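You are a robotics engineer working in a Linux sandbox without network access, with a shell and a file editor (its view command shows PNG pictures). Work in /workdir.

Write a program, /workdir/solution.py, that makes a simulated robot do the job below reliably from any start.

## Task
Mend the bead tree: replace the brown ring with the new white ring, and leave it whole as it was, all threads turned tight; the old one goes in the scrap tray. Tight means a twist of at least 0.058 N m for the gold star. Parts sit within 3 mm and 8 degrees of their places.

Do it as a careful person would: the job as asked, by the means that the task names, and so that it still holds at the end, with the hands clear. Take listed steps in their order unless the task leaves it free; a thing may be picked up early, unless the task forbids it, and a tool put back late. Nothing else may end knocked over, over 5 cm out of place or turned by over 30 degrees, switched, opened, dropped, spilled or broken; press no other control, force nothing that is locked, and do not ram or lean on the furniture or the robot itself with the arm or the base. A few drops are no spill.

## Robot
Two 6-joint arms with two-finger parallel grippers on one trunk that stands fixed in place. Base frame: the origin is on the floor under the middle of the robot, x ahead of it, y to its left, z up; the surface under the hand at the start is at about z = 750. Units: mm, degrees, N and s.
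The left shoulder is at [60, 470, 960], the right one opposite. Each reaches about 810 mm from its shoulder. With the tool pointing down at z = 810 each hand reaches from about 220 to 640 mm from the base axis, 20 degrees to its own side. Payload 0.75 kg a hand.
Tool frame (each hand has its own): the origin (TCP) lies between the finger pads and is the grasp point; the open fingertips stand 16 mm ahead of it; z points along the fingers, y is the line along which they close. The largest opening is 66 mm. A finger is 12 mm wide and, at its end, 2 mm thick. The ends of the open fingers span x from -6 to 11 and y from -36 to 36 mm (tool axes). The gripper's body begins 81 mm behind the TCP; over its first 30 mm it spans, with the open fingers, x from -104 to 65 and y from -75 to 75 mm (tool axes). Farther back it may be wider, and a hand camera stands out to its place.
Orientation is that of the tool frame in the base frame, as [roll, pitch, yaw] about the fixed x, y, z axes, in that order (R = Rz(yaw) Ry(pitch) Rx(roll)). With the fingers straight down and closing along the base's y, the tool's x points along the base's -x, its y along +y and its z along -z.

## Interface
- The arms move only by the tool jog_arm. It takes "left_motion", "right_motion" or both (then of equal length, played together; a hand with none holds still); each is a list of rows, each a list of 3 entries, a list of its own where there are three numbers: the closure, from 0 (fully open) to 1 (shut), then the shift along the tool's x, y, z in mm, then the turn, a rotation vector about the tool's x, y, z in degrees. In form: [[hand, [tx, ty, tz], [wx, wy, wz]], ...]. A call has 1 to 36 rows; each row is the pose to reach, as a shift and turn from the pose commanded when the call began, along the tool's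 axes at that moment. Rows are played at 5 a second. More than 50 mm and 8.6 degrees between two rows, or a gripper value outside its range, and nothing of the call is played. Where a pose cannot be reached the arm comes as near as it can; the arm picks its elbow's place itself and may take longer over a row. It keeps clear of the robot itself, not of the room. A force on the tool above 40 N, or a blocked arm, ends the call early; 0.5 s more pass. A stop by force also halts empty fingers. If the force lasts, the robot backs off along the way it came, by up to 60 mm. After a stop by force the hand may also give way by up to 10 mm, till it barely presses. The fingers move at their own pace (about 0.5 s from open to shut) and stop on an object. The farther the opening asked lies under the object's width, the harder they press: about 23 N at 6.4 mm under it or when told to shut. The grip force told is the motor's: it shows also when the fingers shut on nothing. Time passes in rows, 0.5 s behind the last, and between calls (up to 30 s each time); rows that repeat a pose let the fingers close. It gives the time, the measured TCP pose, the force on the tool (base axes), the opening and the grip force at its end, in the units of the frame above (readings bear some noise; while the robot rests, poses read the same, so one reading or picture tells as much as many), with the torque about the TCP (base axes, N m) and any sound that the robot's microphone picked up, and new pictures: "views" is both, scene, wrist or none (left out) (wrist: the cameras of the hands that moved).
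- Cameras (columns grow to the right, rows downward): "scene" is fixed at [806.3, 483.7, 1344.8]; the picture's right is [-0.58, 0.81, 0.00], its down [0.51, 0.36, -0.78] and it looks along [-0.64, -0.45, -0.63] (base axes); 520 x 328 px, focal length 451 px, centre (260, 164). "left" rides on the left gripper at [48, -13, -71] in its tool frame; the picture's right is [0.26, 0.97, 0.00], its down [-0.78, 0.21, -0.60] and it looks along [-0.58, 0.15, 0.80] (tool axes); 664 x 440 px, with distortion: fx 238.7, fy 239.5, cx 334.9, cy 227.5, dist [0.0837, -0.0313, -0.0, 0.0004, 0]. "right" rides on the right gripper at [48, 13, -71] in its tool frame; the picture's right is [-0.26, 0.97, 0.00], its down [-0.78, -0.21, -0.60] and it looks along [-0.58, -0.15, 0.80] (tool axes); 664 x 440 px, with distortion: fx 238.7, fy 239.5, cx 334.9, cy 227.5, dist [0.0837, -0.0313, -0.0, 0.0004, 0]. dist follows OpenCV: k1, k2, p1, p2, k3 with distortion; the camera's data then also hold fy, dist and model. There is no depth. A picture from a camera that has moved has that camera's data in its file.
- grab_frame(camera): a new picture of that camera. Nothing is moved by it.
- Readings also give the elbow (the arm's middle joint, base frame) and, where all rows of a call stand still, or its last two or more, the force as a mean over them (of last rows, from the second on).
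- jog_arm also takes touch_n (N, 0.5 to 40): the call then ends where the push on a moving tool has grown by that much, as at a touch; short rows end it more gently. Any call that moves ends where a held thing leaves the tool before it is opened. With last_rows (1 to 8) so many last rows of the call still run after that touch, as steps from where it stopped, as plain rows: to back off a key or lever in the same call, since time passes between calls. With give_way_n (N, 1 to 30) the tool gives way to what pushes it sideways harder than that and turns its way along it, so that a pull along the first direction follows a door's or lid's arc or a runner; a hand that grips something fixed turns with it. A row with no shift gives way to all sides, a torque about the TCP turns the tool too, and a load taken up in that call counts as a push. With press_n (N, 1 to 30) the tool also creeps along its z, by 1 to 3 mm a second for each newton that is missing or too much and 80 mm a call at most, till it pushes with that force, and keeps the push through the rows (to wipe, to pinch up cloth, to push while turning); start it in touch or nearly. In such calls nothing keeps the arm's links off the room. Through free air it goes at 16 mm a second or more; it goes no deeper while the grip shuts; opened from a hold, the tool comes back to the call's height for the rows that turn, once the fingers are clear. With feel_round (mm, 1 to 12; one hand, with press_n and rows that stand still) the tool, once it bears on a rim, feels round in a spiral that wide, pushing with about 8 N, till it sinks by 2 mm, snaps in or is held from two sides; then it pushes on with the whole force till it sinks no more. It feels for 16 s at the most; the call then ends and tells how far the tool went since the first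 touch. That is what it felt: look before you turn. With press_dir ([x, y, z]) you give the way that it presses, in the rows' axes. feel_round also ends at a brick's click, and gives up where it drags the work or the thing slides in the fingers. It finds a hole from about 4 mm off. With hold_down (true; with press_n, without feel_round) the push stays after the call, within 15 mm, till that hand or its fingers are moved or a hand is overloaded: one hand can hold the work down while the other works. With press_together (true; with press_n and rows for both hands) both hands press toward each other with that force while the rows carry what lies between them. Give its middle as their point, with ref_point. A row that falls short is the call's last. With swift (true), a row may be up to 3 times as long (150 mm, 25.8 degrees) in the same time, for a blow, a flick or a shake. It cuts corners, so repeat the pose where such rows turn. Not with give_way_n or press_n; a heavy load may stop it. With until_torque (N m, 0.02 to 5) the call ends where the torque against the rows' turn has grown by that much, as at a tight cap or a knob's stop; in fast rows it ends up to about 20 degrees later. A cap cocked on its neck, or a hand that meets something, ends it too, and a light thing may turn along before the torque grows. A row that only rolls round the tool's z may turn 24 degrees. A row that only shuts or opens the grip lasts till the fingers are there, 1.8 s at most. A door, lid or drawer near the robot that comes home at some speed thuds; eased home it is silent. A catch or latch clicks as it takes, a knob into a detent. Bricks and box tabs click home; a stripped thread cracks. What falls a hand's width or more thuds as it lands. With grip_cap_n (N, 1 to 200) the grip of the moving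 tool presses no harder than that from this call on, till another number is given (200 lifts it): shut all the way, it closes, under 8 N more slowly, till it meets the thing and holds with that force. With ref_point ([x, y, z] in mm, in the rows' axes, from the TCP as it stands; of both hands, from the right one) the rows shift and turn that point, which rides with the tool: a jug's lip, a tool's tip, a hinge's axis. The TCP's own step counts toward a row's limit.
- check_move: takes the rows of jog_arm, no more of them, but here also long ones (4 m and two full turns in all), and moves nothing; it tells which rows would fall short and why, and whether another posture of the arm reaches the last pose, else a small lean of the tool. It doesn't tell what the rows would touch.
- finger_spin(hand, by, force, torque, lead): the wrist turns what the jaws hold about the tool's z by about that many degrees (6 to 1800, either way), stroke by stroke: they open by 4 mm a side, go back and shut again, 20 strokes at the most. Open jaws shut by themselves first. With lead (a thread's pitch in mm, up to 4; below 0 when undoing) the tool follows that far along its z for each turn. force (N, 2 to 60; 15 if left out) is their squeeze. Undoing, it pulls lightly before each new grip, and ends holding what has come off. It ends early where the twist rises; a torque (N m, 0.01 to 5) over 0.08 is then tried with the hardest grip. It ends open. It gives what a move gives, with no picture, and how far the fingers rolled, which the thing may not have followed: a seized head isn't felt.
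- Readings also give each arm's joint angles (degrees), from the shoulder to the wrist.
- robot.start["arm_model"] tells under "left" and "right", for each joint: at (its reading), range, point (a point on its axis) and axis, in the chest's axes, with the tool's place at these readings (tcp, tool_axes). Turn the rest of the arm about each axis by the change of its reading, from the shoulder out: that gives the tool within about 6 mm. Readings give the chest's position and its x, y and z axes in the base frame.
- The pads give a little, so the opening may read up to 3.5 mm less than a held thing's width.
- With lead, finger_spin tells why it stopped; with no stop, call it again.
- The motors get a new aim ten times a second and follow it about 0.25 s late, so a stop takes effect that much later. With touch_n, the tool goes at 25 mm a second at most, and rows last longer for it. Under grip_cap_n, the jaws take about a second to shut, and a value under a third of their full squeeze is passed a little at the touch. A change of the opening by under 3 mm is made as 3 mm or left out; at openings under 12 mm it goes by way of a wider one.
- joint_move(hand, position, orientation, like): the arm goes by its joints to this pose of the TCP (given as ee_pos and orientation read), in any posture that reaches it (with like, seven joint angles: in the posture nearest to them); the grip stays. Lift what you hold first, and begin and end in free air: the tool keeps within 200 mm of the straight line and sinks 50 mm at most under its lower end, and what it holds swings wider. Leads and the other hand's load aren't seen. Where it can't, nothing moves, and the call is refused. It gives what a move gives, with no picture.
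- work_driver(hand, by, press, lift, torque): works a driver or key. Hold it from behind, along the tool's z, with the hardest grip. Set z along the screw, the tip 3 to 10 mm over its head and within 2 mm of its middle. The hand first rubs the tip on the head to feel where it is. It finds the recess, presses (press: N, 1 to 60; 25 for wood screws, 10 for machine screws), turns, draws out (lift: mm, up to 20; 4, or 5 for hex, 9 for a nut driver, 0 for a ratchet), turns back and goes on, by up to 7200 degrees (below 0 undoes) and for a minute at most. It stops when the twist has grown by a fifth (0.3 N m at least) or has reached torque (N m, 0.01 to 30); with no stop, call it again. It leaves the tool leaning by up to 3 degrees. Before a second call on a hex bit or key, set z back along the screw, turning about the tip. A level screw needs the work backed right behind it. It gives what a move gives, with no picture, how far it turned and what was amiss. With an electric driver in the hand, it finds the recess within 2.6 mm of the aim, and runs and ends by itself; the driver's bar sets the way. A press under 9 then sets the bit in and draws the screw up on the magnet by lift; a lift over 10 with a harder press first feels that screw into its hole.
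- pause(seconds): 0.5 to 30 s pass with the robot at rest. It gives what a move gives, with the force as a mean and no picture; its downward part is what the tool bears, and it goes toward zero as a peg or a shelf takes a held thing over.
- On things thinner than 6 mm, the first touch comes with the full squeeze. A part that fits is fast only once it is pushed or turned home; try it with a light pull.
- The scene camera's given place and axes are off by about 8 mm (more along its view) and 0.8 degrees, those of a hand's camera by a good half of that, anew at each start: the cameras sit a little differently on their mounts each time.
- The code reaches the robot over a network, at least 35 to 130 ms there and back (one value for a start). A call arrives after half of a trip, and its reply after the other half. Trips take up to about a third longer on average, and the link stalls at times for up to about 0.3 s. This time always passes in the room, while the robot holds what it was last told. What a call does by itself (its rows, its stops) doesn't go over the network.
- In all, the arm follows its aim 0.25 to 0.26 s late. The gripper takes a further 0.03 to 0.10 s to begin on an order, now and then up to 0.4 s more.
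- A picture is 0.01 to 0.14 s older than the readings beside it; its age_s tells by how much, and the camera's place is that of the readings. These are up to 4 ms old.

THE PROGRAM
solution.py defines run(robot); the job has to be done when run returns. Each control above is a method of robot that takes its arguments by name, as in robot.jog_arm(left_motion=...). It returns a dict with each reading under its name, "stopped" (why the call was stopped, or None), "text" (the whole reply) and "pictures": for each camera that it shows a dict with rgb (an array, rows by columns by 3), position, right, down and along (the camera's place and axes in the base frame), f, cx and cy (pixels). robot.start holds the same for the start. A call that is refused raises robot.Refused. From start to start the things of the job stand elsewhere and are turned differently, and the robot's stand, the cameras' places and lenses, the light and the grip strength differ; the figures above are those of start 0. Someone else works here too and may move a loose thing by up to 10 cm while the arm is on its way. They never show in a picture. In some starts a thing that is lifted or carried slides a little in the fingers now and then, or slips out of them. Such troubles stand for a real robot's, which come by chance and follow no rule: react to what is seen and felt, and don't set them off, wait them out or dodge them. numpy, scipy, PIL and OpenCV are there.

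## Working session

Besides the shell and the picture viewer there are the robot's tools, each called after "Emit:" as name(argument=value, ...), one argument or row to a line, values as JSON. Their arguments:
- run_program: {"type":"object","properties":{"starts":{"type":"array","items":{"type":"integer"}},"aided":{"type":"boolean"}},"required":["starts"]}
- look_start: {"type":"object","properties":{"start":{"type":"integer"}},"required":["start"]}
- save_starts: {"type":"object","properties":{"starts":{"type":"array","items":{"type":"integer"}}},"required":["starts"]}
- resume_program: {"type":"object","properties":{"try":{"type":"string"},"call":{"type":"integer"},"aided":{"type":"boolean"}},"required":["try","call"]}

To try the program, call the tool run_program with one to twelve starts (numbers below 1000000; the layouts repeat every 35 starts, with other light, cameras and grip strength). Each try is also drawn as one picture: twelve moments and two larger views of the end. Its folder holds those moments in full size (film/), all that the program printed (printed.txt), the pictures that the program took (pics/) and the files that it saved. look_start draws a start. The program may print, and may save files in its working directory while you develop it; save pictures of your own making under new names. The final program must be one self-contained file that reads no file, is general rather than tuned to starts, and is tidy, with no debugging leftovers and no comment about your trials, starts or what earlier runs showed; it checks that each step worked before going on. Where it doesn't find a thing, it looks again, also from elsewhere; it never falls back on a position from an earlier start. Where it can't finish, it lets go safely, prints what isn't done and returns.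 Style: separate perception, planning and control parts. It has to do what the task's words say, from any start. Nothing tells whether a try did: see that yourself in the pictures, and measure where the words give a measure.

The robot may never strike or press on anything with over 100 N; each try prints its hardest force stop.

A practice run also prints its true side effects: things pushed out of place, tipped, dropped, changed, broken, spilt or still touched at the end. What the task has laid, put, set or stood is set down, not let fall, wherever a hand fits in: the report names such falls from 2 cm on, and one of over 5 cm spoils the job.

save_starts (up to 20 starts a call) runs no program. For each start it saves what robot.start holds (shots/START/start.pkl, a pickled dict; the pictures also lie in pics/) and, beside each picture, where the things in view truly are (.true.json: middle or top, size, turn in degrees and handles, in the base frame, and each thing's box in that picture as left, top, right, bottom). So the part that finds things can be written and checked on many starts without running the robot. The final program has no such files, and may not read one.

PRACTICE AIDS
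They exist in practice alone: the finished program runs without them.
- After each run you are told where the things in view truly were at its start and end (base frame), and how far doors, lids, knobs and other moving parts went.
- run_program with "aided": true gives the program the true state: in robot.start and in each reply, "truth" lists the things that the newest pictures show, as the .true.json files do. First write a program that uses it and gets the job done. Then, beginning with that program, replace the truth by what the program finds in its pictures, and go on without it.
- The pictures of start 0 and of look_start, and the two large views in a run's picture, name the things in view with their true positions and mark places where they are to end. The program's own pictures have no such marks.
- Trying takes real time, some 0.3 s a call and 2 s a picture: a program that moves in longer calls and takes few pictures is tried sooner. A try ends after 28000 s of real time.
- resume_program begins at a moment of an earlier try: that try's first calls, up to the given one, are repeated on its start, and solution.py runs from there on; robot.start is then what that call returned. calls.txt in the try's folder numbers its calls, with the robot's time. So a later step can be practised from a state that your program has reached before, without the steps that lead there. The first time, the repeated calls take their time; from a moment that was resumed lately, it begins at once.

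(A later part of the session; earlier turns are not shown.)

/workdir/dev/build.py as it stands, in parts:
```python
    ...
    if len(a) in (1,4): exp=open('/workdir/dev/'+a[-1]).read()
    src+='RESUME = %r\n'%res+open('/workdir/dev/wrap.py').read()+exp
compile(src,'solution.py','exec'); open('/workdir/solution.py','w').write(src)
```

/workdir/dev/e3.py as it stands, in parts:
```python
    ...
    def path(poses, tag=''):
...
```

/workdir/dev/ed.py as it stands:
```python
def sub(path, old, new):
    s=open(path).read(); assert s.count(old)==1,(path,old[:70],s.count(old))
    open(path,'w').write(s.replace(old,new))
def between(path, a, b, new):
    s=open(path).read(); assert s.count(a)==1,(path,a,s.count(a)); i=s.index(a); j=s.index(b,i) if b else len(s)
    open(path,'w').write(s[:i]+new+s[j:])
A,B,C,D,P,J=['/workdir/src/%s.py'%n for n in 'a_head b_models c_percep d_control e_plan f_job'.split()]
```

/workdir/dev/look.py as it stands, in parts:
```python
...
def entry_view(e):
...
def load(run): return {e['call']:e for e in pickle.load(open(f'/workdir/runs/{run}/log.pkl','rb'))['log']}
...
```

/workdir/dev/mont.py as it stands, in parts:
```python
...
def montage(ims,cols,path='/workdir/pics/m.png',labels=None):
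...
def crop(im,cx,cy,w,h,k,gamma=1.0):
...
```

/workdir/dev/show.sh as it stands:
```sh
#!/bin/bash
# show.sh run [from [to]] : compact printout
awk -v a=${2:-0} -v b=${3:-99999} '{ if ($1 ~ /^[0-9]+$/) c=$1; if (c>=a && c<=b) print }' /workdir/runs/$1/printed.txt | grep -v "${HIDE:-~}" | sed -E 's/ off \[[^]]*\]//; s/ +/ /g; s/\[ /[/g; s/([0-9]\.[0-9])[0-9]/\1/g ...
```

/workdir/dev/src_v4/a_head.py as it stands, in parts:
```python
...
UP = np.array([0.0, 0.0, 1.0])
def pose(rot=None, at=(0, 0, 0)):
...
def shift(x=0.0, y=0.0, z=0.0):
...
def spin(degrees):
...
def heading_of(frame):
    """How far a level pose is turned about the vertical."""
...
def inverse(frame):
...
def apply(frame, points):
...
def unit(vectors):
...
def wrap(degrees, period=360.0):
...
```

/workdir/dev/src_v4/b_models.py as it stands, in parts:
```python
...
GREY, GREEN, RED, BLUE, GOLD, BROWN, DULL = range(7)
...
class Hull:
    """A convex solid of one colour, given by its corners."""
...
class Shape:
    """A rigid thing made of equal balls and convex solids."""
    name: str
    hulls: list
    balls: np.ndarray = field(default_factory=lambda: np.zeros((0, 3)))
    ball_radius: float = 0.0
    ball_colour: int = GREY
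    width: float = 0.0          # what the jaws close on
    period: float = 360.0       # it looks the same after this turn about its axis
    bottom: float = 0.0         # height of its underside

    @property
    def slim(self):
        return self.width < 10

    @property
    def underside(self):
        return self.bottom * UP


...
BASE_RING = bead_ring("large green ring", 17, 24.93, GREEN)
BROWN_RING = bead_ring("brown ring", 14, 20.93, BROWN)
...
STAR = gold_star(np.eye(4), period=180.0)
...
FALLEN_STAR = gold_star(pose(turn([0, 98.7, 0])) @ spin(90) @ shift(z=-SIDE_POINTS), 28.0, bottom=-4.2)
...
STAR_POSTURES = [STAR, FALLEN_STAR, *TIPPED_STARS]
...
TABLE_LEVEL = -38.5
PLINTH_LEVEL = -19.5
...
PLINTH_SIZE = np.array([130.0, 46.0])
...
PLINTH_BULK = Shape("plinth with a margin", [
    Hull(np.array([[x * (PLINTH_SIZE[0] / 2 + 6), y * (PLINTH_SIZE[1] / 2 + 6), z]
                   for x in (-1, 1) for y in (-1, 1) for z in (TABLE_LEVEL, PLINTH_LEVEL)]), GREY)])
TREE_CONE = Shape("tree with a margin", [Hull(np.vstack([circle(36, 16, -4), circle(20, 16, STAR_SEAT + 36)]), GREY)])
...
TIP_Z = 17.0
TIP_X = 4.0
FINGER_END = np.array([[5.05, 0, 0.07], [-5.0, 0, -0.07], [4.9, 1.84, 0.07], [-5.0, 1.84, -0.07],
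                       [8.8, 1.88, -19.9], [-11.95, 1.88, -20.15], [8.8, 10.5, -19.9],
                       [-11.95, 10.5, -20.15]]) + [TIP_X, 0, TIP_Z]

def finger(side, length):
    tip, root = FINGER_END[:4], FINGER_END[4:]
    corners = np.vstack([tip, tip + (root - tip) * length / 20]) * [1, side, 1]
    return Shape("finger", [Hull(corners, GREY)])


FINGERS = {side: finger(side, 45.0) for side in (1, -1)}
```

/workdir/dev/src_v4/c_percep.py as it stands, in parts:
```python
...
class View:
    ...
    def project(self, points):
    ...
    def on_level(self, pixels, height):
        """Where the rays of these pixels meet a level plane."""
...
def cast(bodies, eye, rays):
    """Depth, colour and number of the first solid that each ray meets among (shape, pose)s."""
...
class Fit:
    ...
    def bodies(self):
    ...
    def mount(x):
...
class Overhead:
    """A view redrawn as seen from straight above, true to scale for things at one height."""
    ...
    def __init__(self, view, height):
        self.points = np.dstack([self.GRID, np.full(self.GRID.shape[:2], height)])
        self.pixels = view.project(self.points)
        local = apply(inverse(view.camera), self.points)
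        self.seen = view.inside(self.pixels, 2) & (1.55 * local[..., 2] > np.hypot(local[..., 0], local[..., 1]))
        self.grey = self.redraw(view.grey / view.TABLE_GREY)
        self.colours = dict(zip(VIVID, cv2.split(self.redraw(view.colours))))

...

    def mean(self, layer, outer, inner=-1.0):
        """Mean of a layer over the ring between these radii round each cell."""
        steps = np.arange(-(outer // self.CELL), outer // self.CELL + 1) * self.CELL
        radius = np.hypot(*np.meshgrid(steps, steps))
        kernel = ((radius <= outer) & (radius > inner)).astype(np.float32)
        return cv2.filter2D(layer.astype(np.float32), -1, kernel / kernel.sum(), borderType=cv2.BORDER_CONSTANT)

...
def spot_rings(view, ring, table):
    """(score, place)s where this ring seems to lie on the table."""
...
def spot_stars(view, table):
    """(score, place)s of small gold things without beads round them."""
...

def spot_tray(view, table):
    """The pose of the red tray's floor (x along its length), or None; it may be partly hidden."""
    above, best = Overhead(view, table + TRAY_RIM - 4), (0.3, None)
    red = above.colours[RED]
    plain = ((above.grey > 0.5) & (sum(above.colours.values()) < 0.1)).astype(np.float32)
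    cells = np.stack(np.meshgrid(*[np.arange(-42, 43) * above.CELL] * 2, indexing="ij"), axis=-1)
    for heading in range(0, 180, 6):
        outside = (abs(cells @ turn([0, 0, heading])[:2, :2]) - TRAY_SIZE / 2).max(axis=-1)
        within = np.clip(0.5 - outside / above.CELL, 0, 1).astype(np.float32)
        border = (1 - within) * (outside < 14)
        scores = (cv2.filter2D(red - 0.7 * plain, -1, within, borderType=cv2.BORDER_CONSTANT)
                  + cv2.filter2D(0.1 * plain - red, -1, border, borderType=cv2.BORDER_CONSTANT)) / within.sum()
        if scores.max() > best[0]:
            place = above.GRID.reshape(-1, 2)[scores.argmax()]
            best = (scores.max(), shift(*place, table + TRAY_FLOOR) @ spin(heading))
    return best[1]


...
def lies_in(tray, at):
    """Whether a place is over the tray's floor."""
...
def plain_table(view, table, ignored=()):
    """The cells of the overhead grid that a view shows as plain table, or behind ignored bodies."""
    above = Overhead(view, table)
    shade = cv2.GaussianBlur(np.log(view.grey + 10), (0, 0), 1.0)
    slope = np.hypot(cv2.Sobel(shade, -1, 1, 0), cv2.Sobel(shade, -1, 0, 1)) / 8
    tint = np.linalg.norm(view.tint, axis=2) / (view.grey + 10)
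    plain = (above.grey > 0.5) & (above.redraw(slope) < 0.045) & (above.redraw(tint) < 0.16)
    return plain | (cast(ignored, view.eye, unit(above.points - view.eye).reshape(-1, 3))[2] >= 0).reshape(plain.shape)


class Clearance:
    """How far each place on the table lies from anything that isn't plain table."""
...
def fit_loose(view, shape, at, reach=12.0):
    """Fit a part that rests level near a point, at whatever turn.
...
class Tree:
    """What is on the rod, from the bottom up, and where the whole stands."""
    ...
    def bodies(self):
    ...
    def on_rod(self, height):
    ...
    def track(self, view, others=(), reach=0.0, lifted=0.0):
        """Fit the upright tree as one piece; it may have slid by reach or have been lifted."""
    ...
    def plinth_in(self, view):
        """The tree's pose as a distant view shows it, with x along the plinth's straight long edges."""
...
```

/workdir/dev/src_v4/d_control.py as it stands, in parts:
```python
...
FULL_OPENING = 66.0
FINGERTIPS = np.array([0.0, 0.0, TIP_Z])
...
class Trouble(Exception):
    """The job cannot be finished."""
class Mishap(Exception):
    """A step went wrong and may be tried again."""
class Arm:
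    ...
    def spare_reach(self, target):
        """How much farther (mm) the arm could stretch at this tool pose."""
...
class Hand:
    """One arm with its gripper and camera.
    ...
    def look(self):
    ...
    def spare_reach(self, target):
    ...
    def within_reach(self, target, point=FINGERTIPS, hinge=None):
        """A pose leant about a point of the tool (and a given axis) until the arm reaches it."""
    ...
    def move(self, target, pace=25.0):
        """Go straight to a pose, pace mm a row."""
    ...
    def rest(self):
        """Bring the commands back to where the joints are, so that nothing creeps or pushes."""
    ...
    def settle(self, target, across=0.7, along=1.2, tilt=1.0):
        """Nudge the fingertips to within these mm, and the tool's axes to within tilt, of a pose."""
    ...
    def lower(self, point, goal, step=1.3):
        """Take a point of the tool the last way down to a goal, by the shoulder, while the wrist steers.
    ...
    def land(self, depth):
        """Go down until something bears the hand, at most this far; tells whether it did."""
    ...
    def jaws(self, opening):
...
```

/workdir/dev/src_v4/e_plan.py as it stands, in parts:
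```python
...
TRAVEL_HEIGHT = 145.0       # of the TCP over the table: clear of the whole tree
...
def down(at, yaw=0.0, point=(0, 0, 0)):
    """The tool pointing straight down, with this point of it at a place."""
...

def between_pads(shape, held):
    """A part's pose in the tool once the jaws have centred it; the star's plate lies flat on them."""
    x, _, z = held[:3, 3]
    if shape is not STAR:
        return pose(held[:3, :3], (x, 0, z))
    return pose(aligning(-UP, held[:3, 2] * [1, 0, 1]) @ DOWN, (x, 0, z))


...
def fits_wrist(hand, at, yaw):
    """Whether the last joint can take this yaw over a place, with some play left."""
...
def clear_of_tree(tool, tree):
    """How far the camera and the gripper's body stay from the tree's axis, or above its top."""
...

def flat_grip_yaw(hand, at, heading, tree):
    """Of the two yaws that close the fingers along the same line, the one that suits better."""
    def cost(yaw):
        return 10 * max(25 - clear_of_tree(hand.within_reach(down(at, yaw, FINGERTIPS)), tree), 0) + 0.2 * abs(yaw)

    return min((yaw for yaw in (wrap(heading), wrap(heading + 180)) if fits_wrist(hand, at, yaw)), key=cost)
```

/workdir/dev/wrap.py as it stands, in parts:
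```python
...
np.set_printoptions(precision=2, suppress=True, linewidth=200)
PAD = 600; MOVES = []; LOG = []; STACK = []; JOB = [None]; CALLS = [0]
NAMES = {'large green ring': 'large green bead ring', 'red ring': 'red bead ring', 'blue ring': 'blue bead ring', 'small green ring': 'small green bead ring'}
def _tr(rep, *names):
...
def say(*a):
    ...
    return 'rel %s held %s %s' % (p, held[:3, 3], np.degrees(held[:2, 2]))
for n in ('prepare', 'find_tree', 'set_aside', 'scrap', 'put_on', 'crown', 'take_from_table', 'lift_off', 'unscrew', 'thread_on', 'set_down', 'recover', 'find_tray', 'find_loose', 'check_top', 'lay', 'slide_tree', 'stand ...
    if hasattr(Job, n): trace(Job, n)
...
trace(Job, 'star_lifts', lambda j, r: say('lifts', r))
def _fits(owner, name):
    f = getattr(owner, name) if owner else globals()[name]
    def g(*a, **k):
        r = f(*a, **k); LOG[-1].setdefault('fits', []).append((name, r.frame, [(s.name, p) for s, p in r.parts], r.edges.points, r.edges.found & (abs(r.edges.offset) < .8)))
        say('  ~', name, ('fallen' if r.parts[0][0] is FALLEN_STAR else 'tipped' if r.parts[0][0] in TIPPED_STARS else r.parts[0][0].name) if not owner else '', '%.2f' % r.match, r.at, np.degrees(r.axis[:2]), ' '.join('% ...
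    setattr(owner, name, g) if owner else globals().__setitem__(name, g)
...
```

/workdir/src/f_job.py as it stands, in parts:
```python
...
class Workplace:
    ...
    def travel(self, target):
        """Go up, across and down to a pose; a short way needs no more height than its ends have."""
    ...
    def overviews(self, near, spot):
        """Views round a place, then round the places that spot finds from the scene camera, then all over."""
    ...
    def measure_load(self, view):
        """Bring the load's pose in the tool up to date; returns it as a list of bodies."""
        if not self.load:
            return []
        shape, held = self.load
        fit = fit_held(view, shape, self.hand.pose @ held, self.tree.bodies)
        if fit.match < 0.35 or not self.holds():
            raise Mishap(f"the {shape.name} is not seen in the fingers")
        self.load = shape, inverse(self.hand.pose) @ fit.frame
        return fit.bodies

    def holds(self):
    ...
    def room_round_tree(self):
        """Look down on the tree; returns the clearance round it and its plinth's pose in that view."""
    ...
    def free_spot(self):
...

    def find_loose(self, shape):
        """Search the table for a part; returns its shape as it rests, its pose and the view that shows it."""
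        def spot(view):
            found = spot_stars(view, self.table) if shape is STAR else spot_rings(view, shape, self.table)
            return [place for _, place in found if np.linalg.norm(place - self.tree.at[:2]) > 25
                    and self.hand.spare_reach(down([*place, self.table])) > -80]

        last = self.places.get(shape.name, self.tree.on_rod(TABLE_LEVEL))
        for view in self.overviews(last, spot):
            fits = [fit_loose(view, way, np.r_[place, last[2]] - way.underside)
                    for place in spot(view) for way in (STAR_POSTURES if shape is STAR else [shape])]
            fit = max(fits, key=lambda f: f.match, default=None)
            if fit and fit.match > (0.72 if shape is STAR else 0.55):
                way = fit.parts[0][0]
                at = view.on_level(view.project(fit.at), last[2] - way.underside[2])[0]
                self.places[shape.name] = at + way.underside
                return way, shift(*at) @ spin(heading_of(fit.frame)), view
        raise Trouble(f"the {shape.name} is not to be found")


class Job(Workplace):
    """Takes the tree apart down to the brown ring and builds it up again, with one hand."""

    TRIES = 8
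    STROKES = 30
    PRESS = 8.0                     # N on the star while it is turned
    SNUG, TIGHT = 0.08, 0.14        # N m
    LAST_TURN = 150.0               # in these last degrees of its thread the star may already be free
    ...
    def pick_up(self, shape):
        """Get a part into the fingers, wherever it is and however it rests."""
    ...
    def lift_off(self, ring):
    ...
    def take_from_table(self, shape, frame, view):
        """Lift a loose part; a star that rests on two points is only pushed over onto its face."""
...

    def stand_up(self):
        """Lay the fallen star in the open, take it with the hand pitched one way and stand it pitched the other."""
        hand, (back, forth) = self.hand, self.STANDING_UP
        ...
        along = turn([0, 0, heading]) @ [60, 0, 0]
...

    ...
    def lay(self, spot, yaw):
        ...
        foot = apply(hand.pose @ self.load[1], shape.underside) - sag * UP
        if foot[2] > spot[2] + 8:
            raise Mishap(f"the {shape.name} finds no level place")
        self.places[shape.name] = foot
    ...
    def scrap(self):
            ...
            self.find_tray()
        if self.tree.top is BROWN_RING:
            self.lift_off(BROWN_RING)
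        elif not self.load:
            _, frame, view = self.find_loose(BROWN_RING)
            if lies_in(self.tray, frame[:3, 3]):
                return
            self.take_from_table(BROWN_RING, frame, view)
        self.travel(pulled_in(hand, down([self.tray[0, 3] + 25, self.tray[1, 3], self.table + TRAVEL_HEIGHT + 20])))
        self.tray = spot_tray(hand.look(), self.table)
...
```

```bash
cd /workdir && cat > /tmp/e2.py <<'E'
exec(open('/workdir/dev/ed.py').read())
sub(C,"""        self.points = np.dstack([self.GRID, np.full(self.GRID.shape[:2], height)])
""","""        self.eye, self.points = view.eye, np.dstack([self.GRID, np.full(self.GRID.shape[:2], height)])
""")
sub(C,"""    def mean(self, layer, outer, inner=-1.0):
""",'''    def behind(self, bodies):
        """The cells whose line of sight meets one of these bodies."""
        return (cast(bodies, self.eye, unit(self.points - self.eye).reshape(-1, 3))[2] >= 0).reshape(self.seen.shape)

    def mean(self, layer, outer, inner=-1.0):
''')
sub(C,"""    return plain | (cast(ignored, view.eye, unit(above.points - view.eye).reshape(-1, 3))[2] >= 0).reshape(plain.shape)
""","""    return plain | above.behind(ignored)
""")
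sub(C,"""def spot_tray(view, table):
""",'''def spot_gold(view, height, ignored):
    """The middles of solid patches of gold, apart from some bodies; every part shows one, however it lies."""
    above = Overhead(view, height)
    gold = (above.colours[GOLD] > 0.5) & (above.mean(above.behind(ignored), 4) < 0.01)
    solid = cv2.morphologyEx(gold.astype(np.uint8), cv2.MORPH_OPEN, np.ones((3, 3)))
    _, _, stats, middles = cv2.connectedComponentsWithStats(solid)
    return [above.GRID[0, 0] + above.CELL * middle[::-1]
            for middle, area in zip(middles[1:], stats[1:, cv2.CC_STAT_AREA] * above.CELL ** 2) if 40 < area < 1600]


def spot_tray(view, table):
''')
sub(B,"""def finger(side, length):
    tip, root = FINGER_END[:4], FINGER_END[4:]
    corners = np.vstack([tip, tip + (root - tip) * length / 20]) * [1, side, 1]
    return Shape("finger", [Hull(corners, GREY)])


FINGERS = {side: finger(side, 45.0) for side in (1, -1)}
""",'''def finger_corners(side, lengths):
    """The corners of a finger's cross-sections at these distances from its tip."""
    tip, root = FINGER_END[:4], FINGER_END[4:]
    return np.vstack([tip + (root - tip) * length / 20 for length in lengths]) * [1, side, 1]


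def finger(side, length):
    return Shape("finger", [Hull(finger_corners(side, (0, length)), GREY)])


FINGERS = {side: finger(side, 45.0) for side in (1, -1)}
''')
sub(B,"""    @property
    def underside(self):""",'''    @property
    def span(self):
        """Its greatest size."""
        return self.width if len(self.balls) else 33.0

    @property
    def underside(self):''')
sub(P,"""def flat_grip_yaw(hand, at, heading, tree):
""",'''def off_plinth(plinth, points):
    """How far points lie outside the plinth's outline; below zero inside it."""
    return (abs(apply(inverse(plinth), points)[..., :2]) - PLINTH_SIZE / 2).max(axis=-1)


def rough_grip(hand, clearance, tree, plinth, at, span):
    """The tool pose that best gets the fingers round a part of some size that lies in the way of other things."""
    level = PLINTH_LEVEL if off_plinth(plinth, np.r_[at, 0]) < 2 else TABLE_LEVEL

    def fingers(tool, opening):
        return apply(tool, np.vstack([finger_corners(side, range(0, 45, 6)) + [0, side * opening / 2, 0]
                                      for side in (1, -1)]))

    def intrusion(points):
        height = points[:, 2] - plinth[2, 3]
        in_plinth = (3 - off_plinth(plinth, points)) * (height < PLINTH_LEVEL + 1)
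        in_tree = (BASE_RING.width / 2 + 4 - np.linalg.norm(points[:, :2] - plinth[:2, 3], axis=1)) * (height < 6)
        return max(in_plinth.max(), in_tree.max(), 0)

    options = []
    for yaw in (yaw for yaw in range(-180, 180, 10) if fits_wrist(hand, at, yaw)):
        for aside in range(-8, 9, 2):
            tool = hand.within_reach(down([*at, plinth[2, 3] + level + 2.5], yaw, [TIP_X + aside, 0, TIP_Z]))
            wide, shut = fingers(tool, rough_opening(span)), fingers(tool, 0.7 * span)
            crowding = max(6 - clearance.at(wide[wide[:, 2] < tool[2, 3]]).min(), 0)
            options.append((3 * intrusion(wide) + intrusion(shut) + abs(aside) + 0.5 * crowding + 40 * abs(tool[2, 1])
                            + max(20 - clear_of_tree(tool, tree), 0) + 0.005 * abs(yaw), tool))
    return min(options, key=lambda option: option[0])[1]


def flat_grip_yaw(hand, at, heading, tree):
''')
sub(P,"""def between_pads(shape, held):
""","""def rough_opening(span):
    return min(span + 22, FULL_OPENING)


def between_pads(shape, held):
""")
between(J,"    def find_loose(self, shape):","class Job(Workplace):",'''    def strays(self, view, shape, plinth):
        """Places of gold in a view that belong neither to the tree (as it shows there) nor to another loose part."""
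        tree = [(part, shift(*plinth[:3, 3] - self.tree.at) @ frame) for part, frame in self.tree.bodies]
        others = [place[:2] for name, place in self.places.items() if name != shape.name]
        return [place for place in spot_gold(view, self.table + 18, tree)
                if all(np.linalg.norm(place - other) > 30 for other in others)]

    def find_loose(self, shape):
        """Search the table for a part; returns its shape as it rests, its pose and the view that shows it.

        The shape is None for a part that lies on or against something.
        """
        def spot(view):
            found = spot_stars(view, self.table) if shape is STAR else spot_rings(view, shape, self.table)
            return [place for _, place in found if np.linalg.norm(place - self.tree.at[:2]) > 25
                    and self.hand.spare_reach(down([*place, self.table])) > -80]

        last = self.places.get(shape.name, self.tree.on_rod(TABLE_LEVEL))
        for view in self.overviews(last, spot):
            plinth = self.tree.plinth_in(view)
            fits = [fit_loose(view, way, np.r_[place, last[2]] - way.underside)
                    for place in spot(view) for way in (STAR_POSTURES if shape is STAR else [shape])]
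            fit = max(fits, key=lambda f: f.match, default=None)
            if fit and fit.match > (0.72 if shape is STAR else 0.6):
                way = fit.parts[0][0]
                at = view.on_level(view.project(fit.at), last[2] - way.underside[2])[0]
                if off_plinth(plinth, at) > shape.span / 2 + 4:
                    self.places[shape.name] = at + way.underside
                    return way, shift(*at) @ spin(heading_of(fit.frame)), view
            for place in self.strays(view, shape, plinth):
                if np.linalg.norm(place - self.tree.at[:2]) < 110 or np.linalg.norm(place - last[:2]) < 70:
                    return None, shift(*place, self.table), view
        raise Trouble(f"the {shape.name} is not to be found")


''')
sub(J,"""            if not self.load:
                self.take_from_table(*self.find_loose(shape))
            elif self.load[0] is FALLEN_STAR:
                self.stand_up()
            else:
                return
        raise Mishap("the star does not stay upright")
""","""            if not self.load:
                way, frame, view = self.find_loose(shape)
                self.take_from_table(way, frame, view) if way else self.drag_out(shape, frame[:2, 3])
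            elif self.load[0] is FALLEN_STAR:
                self.stand_up()
            else:
                return
        raise Mishap(f"the {shape.name} does not come to rest so that it can be taken")
""")
sub(J,"""    def stand_up(self):
""",'''    def drag_out(self, shape, place):
        """Take a part that lies on or against something by any hold, and put it down in the open."""
        hand, tree, spot = self.hand, self.tree, self.free_spot()
        clearance, plinth = self.room_round_tree()
        self.travel(hand.within_reach(down([*place, self.table + TRAVEL_HEIGHT], 0, [*hand.mount[:2, 3], 0])))
        view = hand.look()
        plinth[:3, 3] = tree.track(view, reach=10.0).at
        strays = [at for at in self.strays(view, shape, plinth) if np.linalg.norm(at - place) < 30]
        if not strays:
            raise Mishap(f"the {shape.name} is not where it was")
        tool = rough_grip(hand, clearance, tree, plinth, strays[0], shape.span)
        hand.jaws(rough_opening(shape.span))
        self.travel(shift(z=50) @ tool)
        seen = tree.track(hand.look(), reach=10.0)
        if seen.match > 0.4:
            tool = shift(*seen.at - plinth[:3, 3]) @ tool
        hand.settle(shift(z=25) @ tool, across=1.5, along=3.0, tilt=2.0)
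        hand.lower(FINGERTIPS, apply(tool, FINGERTIPS), 2.0)
        hand.jaws(0)
        if hand.opening < 3:
            raise Mishap(f"the fingers missed the {shape.name}")
        hand.move(shift(*25 * unit((tool[:3, 3] - tree.at) * [1, 1, 0]) + 6 * UP) @ hand.pose, 3.0)
        try:
            self.travel(down(spot + 25 * UP, 0, FINGERTIPS))
            hand.land(35.0)
        finally:
            self.places[shape.name] = np.r_[hand.pose[:2, 3], self.table]
        hand.rest()
        hand.jaws(rough_opening(shape.span))

    def stand_up(self):
''')
sub(J,"""        if foot[2] > spot[2] + 8:
""","""        if foot[2] > spot[2] + 8 + shape.width / 2:
""")
sub(J,"""        if self.tree.top is BROWN_RING:
            self.lift_off(BROWN_RING)
        elif not self.load:
            _, frame, view = self.find_loose(BROWN_RING)
            if lies_in(self.tray, frame[:3, 3]):
                return
            self.take_from_table(BROWN_RING, frame, view)
""","""        if self.tree.top is not BROWN_RING and not self.load:
            way, frame, _ = self.find_loose(BROWN_RING)
            if way and lies_in(self.tray, frame[:3, 3]):
                return
        self.pick_up(BROWN_RING)
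""")
E
python3 /tmp/e2.py; grep -n "finger(" src/*.py | head; for r in 034_start6 034_start8 034_start12 034_start5 034_start34 034_start7; do echo $r $(grep -E "set_aside|put_on|scrap|crown" runs/$r/printed.txt | awk '{print $1}' | tr '\n' ' '); done; dev/show.sh 034_start12 135 200 | head -40
```

```text
src/b_models.py:155:def finger(side, length):
src/b_models.py:159:FINGERS = {side: finger(side, 45.0) for side in (1, -1)}
034_start6 17 167 198 231 260 282 294 353 410 460 506
034_start8 17 159 190 221 251 278 292 351 401 448 499
034_start12 17 155 187 218 249 270 284 344 399 449 501
034_start5 45 194 226 262 296 319 331 394 455 511 561
034_start34 47 186 216 248 278 299 311 346 441 498 509 569 617
034_start7 42 169 202 236 266 288 303 361 418 474 522
 138 234 pulled, felt [-0.6 -0.3]
 139 236 track [395.3 73.8 785.6 ] rel [-0.2 0.6 4.6] held [-0.1 0.0 35.3] [0.3 0.0]
 139 236 lifts True
 140 238 set_down
 144 248 lay
 151 258 lowered False felt [1.2 0.3]
 151 258 release [352.5 204.0 746.2] table 747.0 star [349, 200, 767] y-2 t1
 155 264 set_aside:small green ring
 158 270 spot [396. 272. 746.9]
 158 270 lift_off:small green ring
 169 288 grip 24.6 [2.4 0. 14.6] small g [391, 70, 825] y-87 t0
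 171 291 track [393.7 75.3 785.7] rel [0.1 0.5 3.0] held [2.4 0.4 15.2] [-1.6 0.8]
 171 291 set_down
 175 300 lay
 183 310 lowered False felt [1.2 0.1]
 183 310 release [396.4 271.0 745.1] table 746.9 small g [393, 268, 755] y-87 t1
 187 316 set_aside:blue ring
 190 323 spot [296. 244. 746.8]
 190 323 lift_off:blue ring
 200 340 grip 32.1 [2.1 0. 14.8] blue ri [390, 71, 816] y-88 t2
```

```bash
cd /workdir && cat > dev/drops.py <<'E'
PLAN = {('off', 'small green ring'), ('off', 'blue ring'), ('off', 'red ring'), ('off', 'brown ring'), ('on', 'white ring'), ('on', 'gold star')}
def _drop(job, phase, shape):
    if (phase, shape.name) not in PLAN: return
    PLAN.discard((phase, shape.name)); hand = job.hand
    rng = np.random.default_rng(int(job.tree.at[0] * 100) + CALLS[0])
    off = np.array([rng.uniform(-35, 35), rng.uniform(20, 65) * rng.choice([-1, 1, 1])])
    job.travel(down([*(job.tree.at[:2] + off), job.table + TRAVEL_HEIGHT], rng.uniform(-30, 30)))
    hand.jaws(hand.opening + 4); hand.jaws(0)
    say('DROP', shape.name, off)
    raise Mishap('dropped')
_lift_off, _thread_on, _find_loose, _unscrew = Job.lift_off, Job.thread_on, Job.find_loose, Job.unscrew
def lift_off(j, ring): _lift_off(j, ring); _drop(j, 'off', ring)
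def unscrew(j): _unscrew(j); _drop(j, 'off', STAR)
def thread_on(j, taken): _drop(j, 'on', j.load[0]); _thread_on(j, taken)
def find_loose(j, shape):
    r = _find_loose(j, shape); say('FOUND', r[0] and 'square', r[1][:3, 3], _tr(j.hand.reply, shape.name, 'black marble plinth')); return r
Job.lift_off, Job.thread_on, Job.find_loose, Job.unscrew = lift_off, thread_on, find_loose, unscrew
EXPERIMENT = None
E
python3 - <<'E'
exec(open('/workdir/dev/ed.py').read())
W='/workdir/dev/wrap.py'
sub(W,"'slide_tree', 'stand_up'):","'slide_tree', 'stand_up', 'drag_out'):")
sub(W,"def _fits(owner, name):","""_rough = rough_grip
def rough_grip(hand, clearance, tree, plinth, at, span):
    r = _rough(hand, clearance, tree, plinth, at, span); say('rough', at, 'tips', apply(r, [TIP_X, 0, TIP_Z]), 'yaw %.0f' % heading_of(r), 'plinth', plinth[:3, 3], '%.0f' % heading_of(plinth)); return r
def _fits(owner, name):""")
sub(W,"PAD = 600;","PAD = 1500;")
E
python3 dev/build.py drops.py; python3 - <<'E'
import sys; sys.path.insert(0,'/workdir/dev')
from look import *
L=pickle.load(open('/workdir/runs/035_start3/log.pkl','rb'))
for run,c in (('035_start3',105),('035_start3',109),('035_start0',43),('035_start1',62),('035_start17',141)):
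    e=load(run)[c]; v=entry_view(e); t=Tree(); t.frame=np.array(e['state']['frame']); t.parts=[(s,np.array(p)) for (s,_),(n,p) in zip(t.parts,e['state']['parts'])]
    t0=time.time(); pl=t.plinth_in(v); g=spot_gold(v,e['state']['table']+18,[(s,shift(*pl[:3,3]-t.at)@f) for s,f in t.bodies]); t1=time.time()
    print(run,c,pl[:3,3],heading_of(pl),g,[x['centre'] for x in e['truth'] if 'white' in x['name']],t1-t0)
    st=pickle.load(open('/workdir/shots/%s/start.pkl'%run.split('start')[1],'rb'))
    class R: start=st
    h=Hand(R,'left'); g=min(g,key=lambda p:np.linalg.norm(p-t.at[:2])); t.parts.pop(); t0=time.time()
    tool=rough_grip(h,Clearance(plain_table(v,e['state']['table'],[(PLINTH_BULK,pl),(TREE_CONE,pl)])),t,pl,g,49); print('   ',apply(tool,[TIP_X,0,TIP_Z]),heading_of(tool),time.time()-t0)
E
```

```text
035_start3 105 [492.49 166.43 783.59] -88.5 [array([452., 597.]), array([506.47, 212.52])] [[499.0, 212.0, 789.0]] 0.3323171138763428
    [506.47 212.52 766.59] 100.0 0.14208102226257324
035_start3 109 [492.33 166.38 783.59] -89.99999999999999 [array([503.08, 210.39]), array([690.99, -67.69])] [[499.0, 212.0, 789.0]] 0.24685001373291016
    [503.08 210.39 766.59] -89.99999999999999 0.14258742332458496
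035_start0 43 [489.35 173.76 784.87] -89.99999999999999 [array([486.86, 233.55])] [[486.0, 229.0, 774.0]] 0.22902727127075195
    [486.86 233.55 767.87] 50.00000000000001 0.1351921558380127
035_start1 62 [393.8   72.61 783.82] -88.5 [array([374.79, 155.11])] [[372.0, 151.0, 765.0]] 0.2772951126098633
    [374.79 155.11 747.82] -59.99999999999999 0.27497410774230957
035_start17 141 [391.22  18.01 786.67] 88.5 [array([349.92,  75.11])] [[352.0, 77.0, 765.0]] 0.24817705154418945
    [349.92  75.11 750.67] -19.999999999999996 0.13852500915527344
```

```bash
cd /workdir && cat > /tmp/e3.py <<'E'
exec(open('/workdir/dev/ed.py').read())
between(P,"    def intrusion(points):","    options = []",'''    def closeness(points):
        height = points[:, 2] - plinth[2, 3]
        gap = min(off_plinth(plinth, points[height < PLINTH_LEVEL + 1]).min(initial=30),
                  np.linalg.norm(points[height < 6, :2] - plinth[:2, 3], axis=1).min() - BASE_RING.width / 2)
        return max(3.5 - gap, 0) - 0.1 * gap

''')
sub(P,"""            options.append((3 * intrusion(wide) + intrusion(shut) + abs(aside) + 0.5 * crowding + 40 * abs(tool[2, 1])
""","""            options.append((3 * closeness(wide) + closeness(shut) + abs(aside) + 0.5 * crowding + 40 * abs(tool[2, 1])
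""")
E
python3 /tmp/e3.py; python3 dev/build.py drops.py
```

```text
(no output)
```

Emit:
run_program(
  starts=[0,1,3,17],
  aided=true,
)

```text
start 0: the program ran to its end; ended at 550 s after 315 calls; force stops 0; side effects: none; picture: runs/036_start0/film.png
truly, at the start (base frame, mm): large green bead ring middle [490.0, 170.0, 788.0], turned -90.0 degrees; white ring middle [407.0, 318.0, 754.0], turned 30.0 degrees; red bead ring middle [490.0, 170.0, 806.0], turned -90.0 degrees; blue bead ring middle [490.0, 170.0, 815.0], turned -90.0 degrees; small green bead ring middle [490.0, 170.0, 824.0], turned -90.0 degrees; gold star middle [490.0, 170.0, 845.0], turned -90.0 degrees; brown ring middle [490.0, 170.0, 797.0], turned -90.0 degrees; scrap tray top [402.0, 128.0, 754.0], turned -95.0 degrees; scrap tray middle [402.0, 128.0, 760.0], turned -95.0 degrees; black marble plinth middle [490.0, 170.0, 793.0], turned -90.0 degrees; bead spoon middle [585.0, 80.0, 757.0], turned -85.0 degrees; tare key middle [594.0, 409.0, 768.0], slid to -0.0 (shut 0.0, open 2.0); bead sorting dish middle [620.0, 220.0, 763.0], turned -90.0 degrees; zip bag with fine gold chain middle [639.0, -158.0, 751.0], turned -90.0 degrees; steel weighing cup middle [660.0, 325.0, 770.0], turned -90.0 degrees; big-eye needle middle [734.0, 33.0, 860.0], turned -120.0 degrees
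truly, at the end (base frame, mm): large green bead ring middle [492.0, 171.0, 788.0], turned -88.0 degrees; white ring middle [407.0, 318.0, 754.0], turned 30.0 degrees; red bead ring middle [492.0, 170.0, 806.0], turned -88.0 degrees; blue bead ring middle [492.0, 170.0, 815.0], turned -88.0 degrees; small green bead ring middle [506.0, 223.0, 774.0], turned -83.0 degrees; gold star middle [492.0, 304.0, 766.0], turned -2.0 degrees; brown ring middle [492.0, 170.0, 797.0], turned -88.0 degrees; scrap tray top [402.0, 128.0, 754.0], turned -95.0 degrees; scrap tray middle [402.0, 128.0, 760.0], turned -95.0 degrees; black marble plinth middle [493.0, 171.0, 793.0], turned -88.0 degrees; tare key middle [594.0, 409.0, 768.0], slid to -0.0 (shut 0.0, open 2.0); navy gift box lid middle [610.0, -335.0, 777.0], turned -90.0 degrees; navy gift box middle [610.0, -335.0, 765.0], turned -90.0 degrees; gram scale middle [648.0, 450.0, 761.0], turned -90.0 degrees; steel weighing cup middle [660.0, 325.0, 770.0], turned -90.0 degrees; bead sorting dish middle [620.0, 220.0, 763.0], turned -90.0 degrees
truly, parts that move: tare key slides from 0 (shut) to 2 (open) mm: -0 at the start, -0 to -0 on the way, -0 at the end
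 758.36] [-0.51 -0.27] 
 303  525   FOUND None [507.27 227.27 746.41] small g [506, 223, 774] y-83 t0 | black m [493, 171, 793] y-88 t0
 303  525   drag_out:small green ring
 305  529    spot [400.   236.   746.41]
 308  535        ~ survey  0.76 [493.19 177.2  784.56] [-0.07 -0.02] 0.7 0.7 0.6 0.9 1.0
 308  535     ~survey True [493.1  177.17 784.53] lean [ 2.42 -1.81  0.  ] off [ 0.06  0.15 -0.68 -0.22  0.09 -0.01 -0.02 -0.14] black m [493, 171, 793] y-88 t0
 311  541    plinth heading -87 shifted [ 2.28  1.11 -0.44]
 313  545      ~ track  0.63 [491.39 172.   785.1 ] [0. 0.] 0.7 0.2 0.8 0.7 0.0
Trying again: the small green ring is not where it was
Giving up: it went wrong too often. Not done: taking off the small green ring, taking off the blue ring, taking off the red ring, putting the brown ring in the scrap tray, putting on the white ring, putting on the red ring, putting on the blue ring, putting on the small green ring, screwing the gold star on tight, sliding the tree back.

start 1: the program ran to its end; ended at 525 s after 293 calls; force stops 0; side effects: none; picture: runs/036_start1/film.png
truly, at the start (base frame, mm): large green bead ring middle [390.0, 70.0, 788.0], turned -90.0 degrees; white ring middle [250.0, 236.0, 754.0], turned 118.0 degrees; red bead ring middle [390.0, 70.0, 806.0], turned -90.0 degrees; blue bead ring middle [390.0, 70.0, 815.0], turned -90.0 degrees; small green bead ring middle [390.0, 70.0, 824.0], turned -90.0 degrees; gold star middle [390.0, 70.0, 845.0], turned -90.0 degrees; brown ring middle [390.0, 70.0, 797.0], turned -90.0 degrees; scrap tray top [310.0, -80.0, 754.0], turned -90.0 degrees; tare key middle [494.0, 309.0, 768.0], slid to -0.0 (shut 0.0, open 2.0); scrap tray middle [310.0, -80.0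, 760.0], turned -90.0 degrees; black marble plinth middle [390.0, 70.0, 793.0], turned -90.0 degrees; steel weighing cup middle [560.0, 225.0, 770.0], turned -90.0 degrees; bead sorting dish middle [520.0, 120.0, 763.0], turned -90.0 degrees; gram scale middle [548.0, 350.0, 761.0], turned -90.0 degrees; bead spoon middle [485.0, -20.0, 757.0], turned -85.0 degrees; big-eye needle middle [634.0, -67.0, 860.0], turned -120.0 degrees
truly, at the end (base frame, mm): large green bead ring middle [388.0, 73.0, 788.0], turned -91.0 degrees; white ring middle [250.0, 236.0, 754.0], turned 118.0 degrees; red bead ring middle [388.0, 74.0, 806.0], turned -91.0 degrees; blue bead ring middle [388.0, 74.0, 815.0], turned -91.0 degrees; small green bead ring middle [371.0, 137.0, 774.0], turned -97.0 degrees; gold star middle [308.0, 161.0, 766.0], turned -1.0 degrees; brown ring middle [388.0, 74.0, 797.0], turned -91.0 degrees; scrap tray top [310.0, -80.0, 754.0], turned -90.0 degrees; navy gift box lid middle [510.0, -435.0, 777.0], turned -90.0 degrees; tare key middle [494.0, 309.0, 768.0], slid to -0.0 (shut 0.0, open 2.0); navy gift box middle [510.0, -435.0, 765.0], turned -90.0 degrees; gram scale middle [548.0, 350.0, 761.0], turned -90.0 degrees; yellow polishing cloth middle [323.0, 608.0, 751.0], its own corners [[230.0, 697.0, 751.0], [234.0, 520.0, 752.0], [411.0, 522.0, 753.0], [407.0, 699.0, 751.0]], 100% lying open; display board middle [500.0, 550.0, 750.0], turned -86.0 degrees; steel weighing cup middle [560.0, 225.0, 770.0], turned -90.0 degrees; empty bead pot lid middle [640.0, 490.0, 805.0], turned -90.0 degrees
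truly, parts that move: tare key slides from 0 (shut) to 2 (open) mm: -0 at the start, -0 to -0 on the way, -0 at the end
 753.8 ] [-1.12 -0.  ] 
 281  500   FOUND None [374.81 143.85 744.61] small g [371, 137, 774] y-97 t0 | black m [388, 73, 793] y-91 t0
 281  500   drag_out:small green ring
 283  504    spot [364.   208.   744.61]
 286  510        ~ survey  0.80 [390.68  79.85 783.41] [ 0.08 -0.02] 0.7 0.8 0.7 0.9 0.9
 286  510     ~survey True [390.78  79.83 783.45] lean [-0.55 -1.96 -0.  ] off [ 0.2   0.12 -0.28 -0.01  0.54  0.1   0.44  0.19] black m [388, 73, 793] y-91 t0
 289  516    plinth heading -90 shifted [-2.62  3.47 -0.36]
 291  520      ~ track  0.75 [389.16  76.12 784.03] [ 0. -0.] 0.7 0.2 0.7 0.9 0.2
Trying again: the small green ring is not where it was
Giving up: it went wrong too often. Not done: taking off the small green ring, taking off the blue ring, taking off the red ring, putting the brown ring in the scrap tray, putting on the white ring, putting on the red ring, putting on the blue ring, putting on the small green ring, screwing the gold star on tight, sliding the tree back.

start 3: the program ran to its end; ended at 643 s after 345 calls; force stops 0; side effects: none; picture: runs/036_start3/film.png
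truly, at the start (base frame, mm): large green bead ring middle [490.0, 170.0, 788.0], turned -90.0 degrees; white ring middle [405.0, 178.0, 754.0], turned 151.0 degrees; red bead ring middle [490.0, 170.0, 806.0], turned -90.0 degrees; blue bead ring middle [490.0, 170.0, 815.0], turned -90.0 degrees; small green bead ring middle [490.0, 170.0, 824.0], turned -90.0 degrees; gold star middle [490.0, 170.0, 845.0], turned -90.0 degrees; brown ring middle [490.0, 170.0, 797.0], turned -90.0 degrees; scrap tray top [410.0, 20.0, 754.0], turned -90.0 degrees; scrap tray middle [410.0, 20.0, 760.0], turned -90.0 degrees; black marble plinth middle [490.0, 170.0, 793.0], turned -90.0 degrees; tare key middle [594.0, 409.0, 768.0], slid to -0.0 (shut 0.0, open 2.0); bead spoon middle [585.0, 80.0, 757.0], turned -85.0 degrees; bead sorting dish middle [620.0, 220.0, 763.0], turned -90.0 degrees; steel weighing cup middle [660.0, 325.0, 770.0], turned -90.0 degrees; zip bag with fine gold chain middle [639.0, -158.0, 751.0], turned -90.0 degrees; gram scale middle [648.0, 450.0, 761.0], turned -90.0 degrees
truly, at the end (base frame, mm): large green bead ring middle [491.0, 170.0, 788.0], turned -89.0 degrees; white ring middle [405.0, 178.0, 754.0], turned 151.0 degrees; red bead ring middle [491.0, 170.0, 806.0], turned -89.0 degrees; blue bead ring middle [491.0, 170.0, 815.0], turned -89.0 degrees; small green bead ring middle [477.0, 231.0, 774.0], turned -107.0 degrees; gold star middle [412.0, 266.0, 766.0], turned 2.0 degrees; brown ring middle [491.0, 170.0, 797.0], turned -89.0 degrees; scrap tray top [410.0, 20.0, 754.0], turned -90.0 degrees; black marble plinth middle [491.0, 170.0, 793.0], turned -89.0 degrees; tare key middle [594.0, 409.0, 768.0], slid to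 -0.0 (shut 0.0, open 2.0); navy gift box lid middle [610.0, -335.0, 777.0], turned -90.0 degrees; navy gift box middle [610.0, -335.0, 765.0], turned -90.0 degrees; gram scale middle [648.0, 450.0, 761.0], turned -90.0 degrees; steel weighing cup middle [660.0, 325.0, 770.0], turned -90.0 degrees; bead sorting dish middle [620.0, 220.0, 763.0], turned -90.0 degrees; yellow polishing cloth middle [423.0, 708.0, 751.0], its own corners [[330.0, 797.0, 751.0], [334.0, 619.0, 752.0], [511.0, 622.0, 753.0], [507.0, 799.0, 751.0]], 100% lying open
truly, parts that move: tare key slides from 0 (shut) to 2 (open) mm: -0 at the start, -0 to -0 on the way, -0 at the end; zip bag with fine gold chain mouth turns from -60 (shut) to 60 (open) degrees: -0 at the start, -0 to -0 on the way, -0 at the end
1.24 227.93 757.49] [-1.67 -0.01] 
 321  584      ~ fit_loose small green ring 0.89 [485.94 227.91 756.18] [-1.66 -0.11] 
 323  588      ~ fit_loose small green ring 1.00 [477.64 226.4  758.22] [-0.8  -0.36] 
 327  596      ~ fit_loose small green ring 0.94 [482.2  227.42 757.71] [-1.82  0.61] 
 329  600      ~ fit_loose small green ring 0.96 [480.99 225.25 758.13] [-2.15  1.36] 
 331  605      ~ fit_loose small green ring 0.88 [485.37 238.89 747.16] [-1.09 -0.96] 
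 339  625      ~ fit_loose small green ring 0.86 [480.82 233.66 752.07] [-0.66 -1.28] 
 341  631      ~ fit_loose small green ring 0.94 [481.14 219.02 758.95] [-1.73  1.39] 
Giving up: the small green ring is not to be found. Not done: taking off the small green ring, taking off the blue ring, taking off the red ring, putting the brown ring in the scrap tray, putting on the white ring, putting on the red ring, putting on the blue ring, putting on the small green ring, screwing the gold star on tight, sliding the tree back.

start 17: the program ran to its end; ended at 1818 s after 1014 calls; force stops 0; side effects: none; picture: runs/036_start17/film.png
truly, at the start (base frame, mm): large green bead ring middle [390.0, 20.0, 788.0], turned -90.0 degrees; white ring middle [405.0, 157.0, 754.0], turned -101.0 degrees; red bead ring middle [390.0, 20.0, 806.0], turned -90.0 degrees; blue bead ring middle [390.0, 20.0, 815.0], turned -90.0 degrees; small green bead ring middle [390.0, 20.0, 824.0], turned -90.0 degrees; gold star middle [390.0, 20.0, 845.0], turned -90.0 degrees; brown ring middle [390.0, 20.0, 797.0], turned -90.0 degrees; scrap tray top [310.0, -130.0, 754.0], turned -90.0 degrees; scrap tray middle [310.0, -130.0, 760.0], turned -90.0 degrees; black marble plinth middle [390.0, 20.0, 793.0], turned -90.0 degrees; bead spoon middle [485.0, -70.0, 757.0], turned -85.0 degrees; tare key middle [494.0, 259.0, 768.0], slid to -0.0 (shut 0.0, open 2.0); big-eye needle middle [634.0, -117.0, 860.0], turned -120.0 degrees; bead sorting dish middle [520.0, 70.0, 763.0], turned -90.0 degrees; steel weighing cup middle [560.0, 175.0, 770.0], turned -90.0 degrees; pearl stringing needle middle [642.0, -111.0, 831.0], turned -120.0 degrees
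truly, at the end (base frame, mm): large green bead ring middle [380.0, 34.0, 788.0], turned -90.0 degrees; white ring middle [381.0, 34.0, 797.0], turned -96.0 degrees; red bead ring middle [380.0, 34.0, 806.0], turned 69.0 degrees; blue bead ring middle [381.0, 34.0, 815.0], turned 10.0 degrees; small green bead ring middle [381.0, 34.0, 824.0], turned -8.0 degrees; gold star middle [381.0, 34.0, 845.0], turned 134.0 degrees; brown ring middle [310.0, -132.0, 758.0], turned 42.0 degrees; scrap tray top [310.0, -130.0, 754.0], turned -90.0 degrees; navy gift box lid middle [510.0, -485.0, 777.0], turned -90.0 degrees; yellow polishing cloth middle [323.0, 558.0, 751.0], its own corners [[230.0, 647.0, 751.0], [234.0, 470.0, 752.0], [411.0, 472.0, 753.0], [407.0, 649.0, 751.0]], 100% lying open; tare key middle [494.0, 259.0, 768.0], slid to -0.0 (shut 0.0, open 2.0); navy gift box middle [510.0, -485.0, 765.0], turned -90.0 degrees; display board middle [500.0, 500.0, 750.0], turned -86.0 degrees; zip bag with fine gold chain middle [539.0, -308.0, 751.0], turned -90.0 degrees; gram scale middle [548.0, 300.0, 761.0], turned -90.0 degrees; scrap tray middle [310.0, -130.0, 760.0], turned -90.0 degrees
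truly, parts that move: tare key slides from 0 (shut) to 2 (open) mm: -0 at the start, -0 to -0 on the way, -0 at the end; zip bag with fine gold chain mouth turns from -60 (shut) to 60 (open) degrees: -0 at the start, -0 to -0 on the way, -0 at the end
 999 1783    STOP stopped in row 17 (left hand): the torque grew by the amount asked; the commanded pose is now the measured one q [  54.   43.    0.   62.   -0.   74. -167.] F [1.6, -1.0, 0.2]
 999 1790   turned 360 True z 40.6 hd -0 q6 -167 gold st [381, 33, 845] y139 t0 | black m [381, 33, 793] y-89 t0
1003 1797       ~ track  0.73 [378.69  29.91 786.67] [-0. -0.] 0.8 0.5 0.8 0.8 0.8 0.7
1003 1797    ~track [378.69  29.91 786.67] 
1006 1800    STOP stopped in row 3 (left hand): the torque grew by the amount asked; the commanded pose is now the measured one q [54. 44.  0. 61. -0. 74.  7.] F [-4.9, 5.6, 0.2]
1006 1802   turned 90 True z 40.6 hd -0 q6 7 gold st [381, 34, 845] y134 t0 | black m [381, 34, 793] y-90 t0
1011 1810      ~ survey  0.82 [379.23  30.56 786.17] [ 0.   -0.07] 0.8 0.7 0.8 0.8 0.9 0.8
1011 1810   ~survey True [379.23  30.43 786.17] lean [-0.26  0.65  0.01] off [ 0.1   0.02 -0.36 -0.07  0.28  0.07  0.14 -0.04  0.29  0.11 -0.16 -0.03] black m [381, 34, 793] y-90 t0
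```

```bash
cd /workdir; cat > /tmp/v.py <<'E'
import sys; sys.path.insert(0,'/workdir/dev')
from look import *
ims=[];labs=[]
for run,calls in (('036_start0',[303,313]),('036_start1',[281,291]),('036_start3',[323,341])):
    L=load(run)
    for c in calls:
        e=L[c]; v=entry_view(e)
        t=[t for t in e['truth'] if 'small green' in t['name']]
        u=v.project(np.array(t[0]['centre'])) if t else np.array([330,260])
        ims.append(crop(np.clip(v.rgb,0,255).astype(np.uint8),u[0],u[1],100,100,3,.75)); labs.append(run[4:]+' %d'%c)
        ab=Overhead(v,e['state']['table']+18); i,j=np.round((np.array(t[0]['centre'][:2])-ab.GRID[0,0])/2).astype(int)
        print(run,c,(ab.colours[GOLD][i-12:i+12,j-12:j+12]>0.5).sum()*4, e['state']['places'].keys())
montage(ims,3,labels=labs)
E
python3 /tmp/v.py; W=150 dev/show.sh 036_start17 150 1000 | grep -E "DROP|FOUND|rough|Trying|drag_out|stand_up|STOP.*left the" | head -60
```

```text
036_start0 303 120 dict_keys(['white ring', 'gold star', 'small green ring'])
036_start0 313 108 dict_keys(['white ring', 'gold star', 'small green ring'])
036_start1 281 112 dict_keys(['white ring', 'gold star', 'small green ring'])
036_start1 291 100 dict_keys(['white ring', 'gold star', 'small green ring'])
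036_start3 323 84 dict_keys(['white ring', 'gold star', 'small green ring'])
036_start3 341 104 dict_keys(['white ring', 'gold star', 'small green ring'])
 179 316 DROP small green ring [-11.7 24.1 ]
Trying again: dropped
 190 336 FOUND square [276.1 146.3 752.3] small g [281, 150, 754] y-3 t0 | plinth [388, 24, 793] y-90 t0
 240 426 DROP blue ring [7.7 63.3]
Trying again: dropped
 251 446 FOUND None [389.0 85.3 747.9] blue ri [390, 88, 774] y-84 t0 | plinth [387, 26, 793] y-89 t0
 251 446 drag_out:blue ring
 261 467 rough [389.3 85.0] tips [389.3 85.0 768.6 ] yaw -90 plinth [385.4 21.7 785.6 ] -88
 304 540 FOUND square [391.8 241.5 752.6] blue ri [390, 241, 754] y12 t0 | plinth [386, 25, 793] y-88 t0
 355 627 DROP red ring [-7.4 28.3]
Trying again: dropped
 366 647 FOUND square [327.7 119.4 752.2] red rin [330, 121, 754] y70 t0 | plinth [385, 25, 793] y-88 t0
 413 735 DROP brown ring [29.1 31. ]
Trying again: dropped
 425 756 FOUND square [439.1 82.5 752.8] brown r [439, 84, 754] y-140 t180 | plinth [383, 28, 793] y-88 t0
 427 760 FOUND square [439.3 82.2 752.8] brown r [439, 84, 754] y-140 t180 | plinth [383, 28, 793] y-88 t0
 473 847 FOUND square [403.6 155.1 752.5] white r [405, 157, 754] y-101 t0 | plinth [383, 28, 793] y-88 t0
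 492 882 DROP white ring [-34.1 -45.7]
Trying again: dropped
 503 901 FOUND None [340.2 -19.0 747.6 ] white r [343, -16, 765] y-96 t30 | plinth [383, 28, 793] y-88 t0
 503 901 drag_out:white ring
 513 923 rough [340.0 -20.2 ] tips [340.0 -20.2 749.7] yaw 20 plinth [380.9 25.0 785.7] -87
 556 993 FOUND square [387.6 155.7 751.9] white r [389, 158, 754] y-114 t0 | plinth [383, 31, 793] y-89 t0
 615 1085 FOUND square [265.8 248.3 750.8] red rin [265, 251, 754] y70 t0 | plinth [381, 32, 793] y-89 t0
 671 1174 FOUND square [396.8 242.8 750.4] blue ri [396, 242, 754] y11 t0 | plinth [381, 31, 793] y-89 t0
 721 1256 FOUND square [326.0 205.1 749.1] small g [328, 208, 754] y-4 t0 | plinth [382, 31, 793] y-89 t0
 775 1341 FOUND square [303.0 103.0 748.4] star [304, 106, 766] y2 t0 | plinth [382, 31, 793] y-89 t0
 796 1380 DROP star [23.9 -39.6 ]
Trying again: dropped
 807 1400 FOUND None [422.6 -18.6 748.0] star [424, -18, 766] y15 t0 | plinth [382, 31, 793] y-89 t0
 807 1400 drag_out:star
 817 1425 rough [425.8 -21.6] tips [425.8 -21.6 750.7] yaw 160 plinth [377.6 27. 786.3] -88
 862 1508 FOUND square [304.0 119.8 747.9] star [305, 123, 766] y-172 t0 | plinth [382, 31, 793] y-89 t0
```

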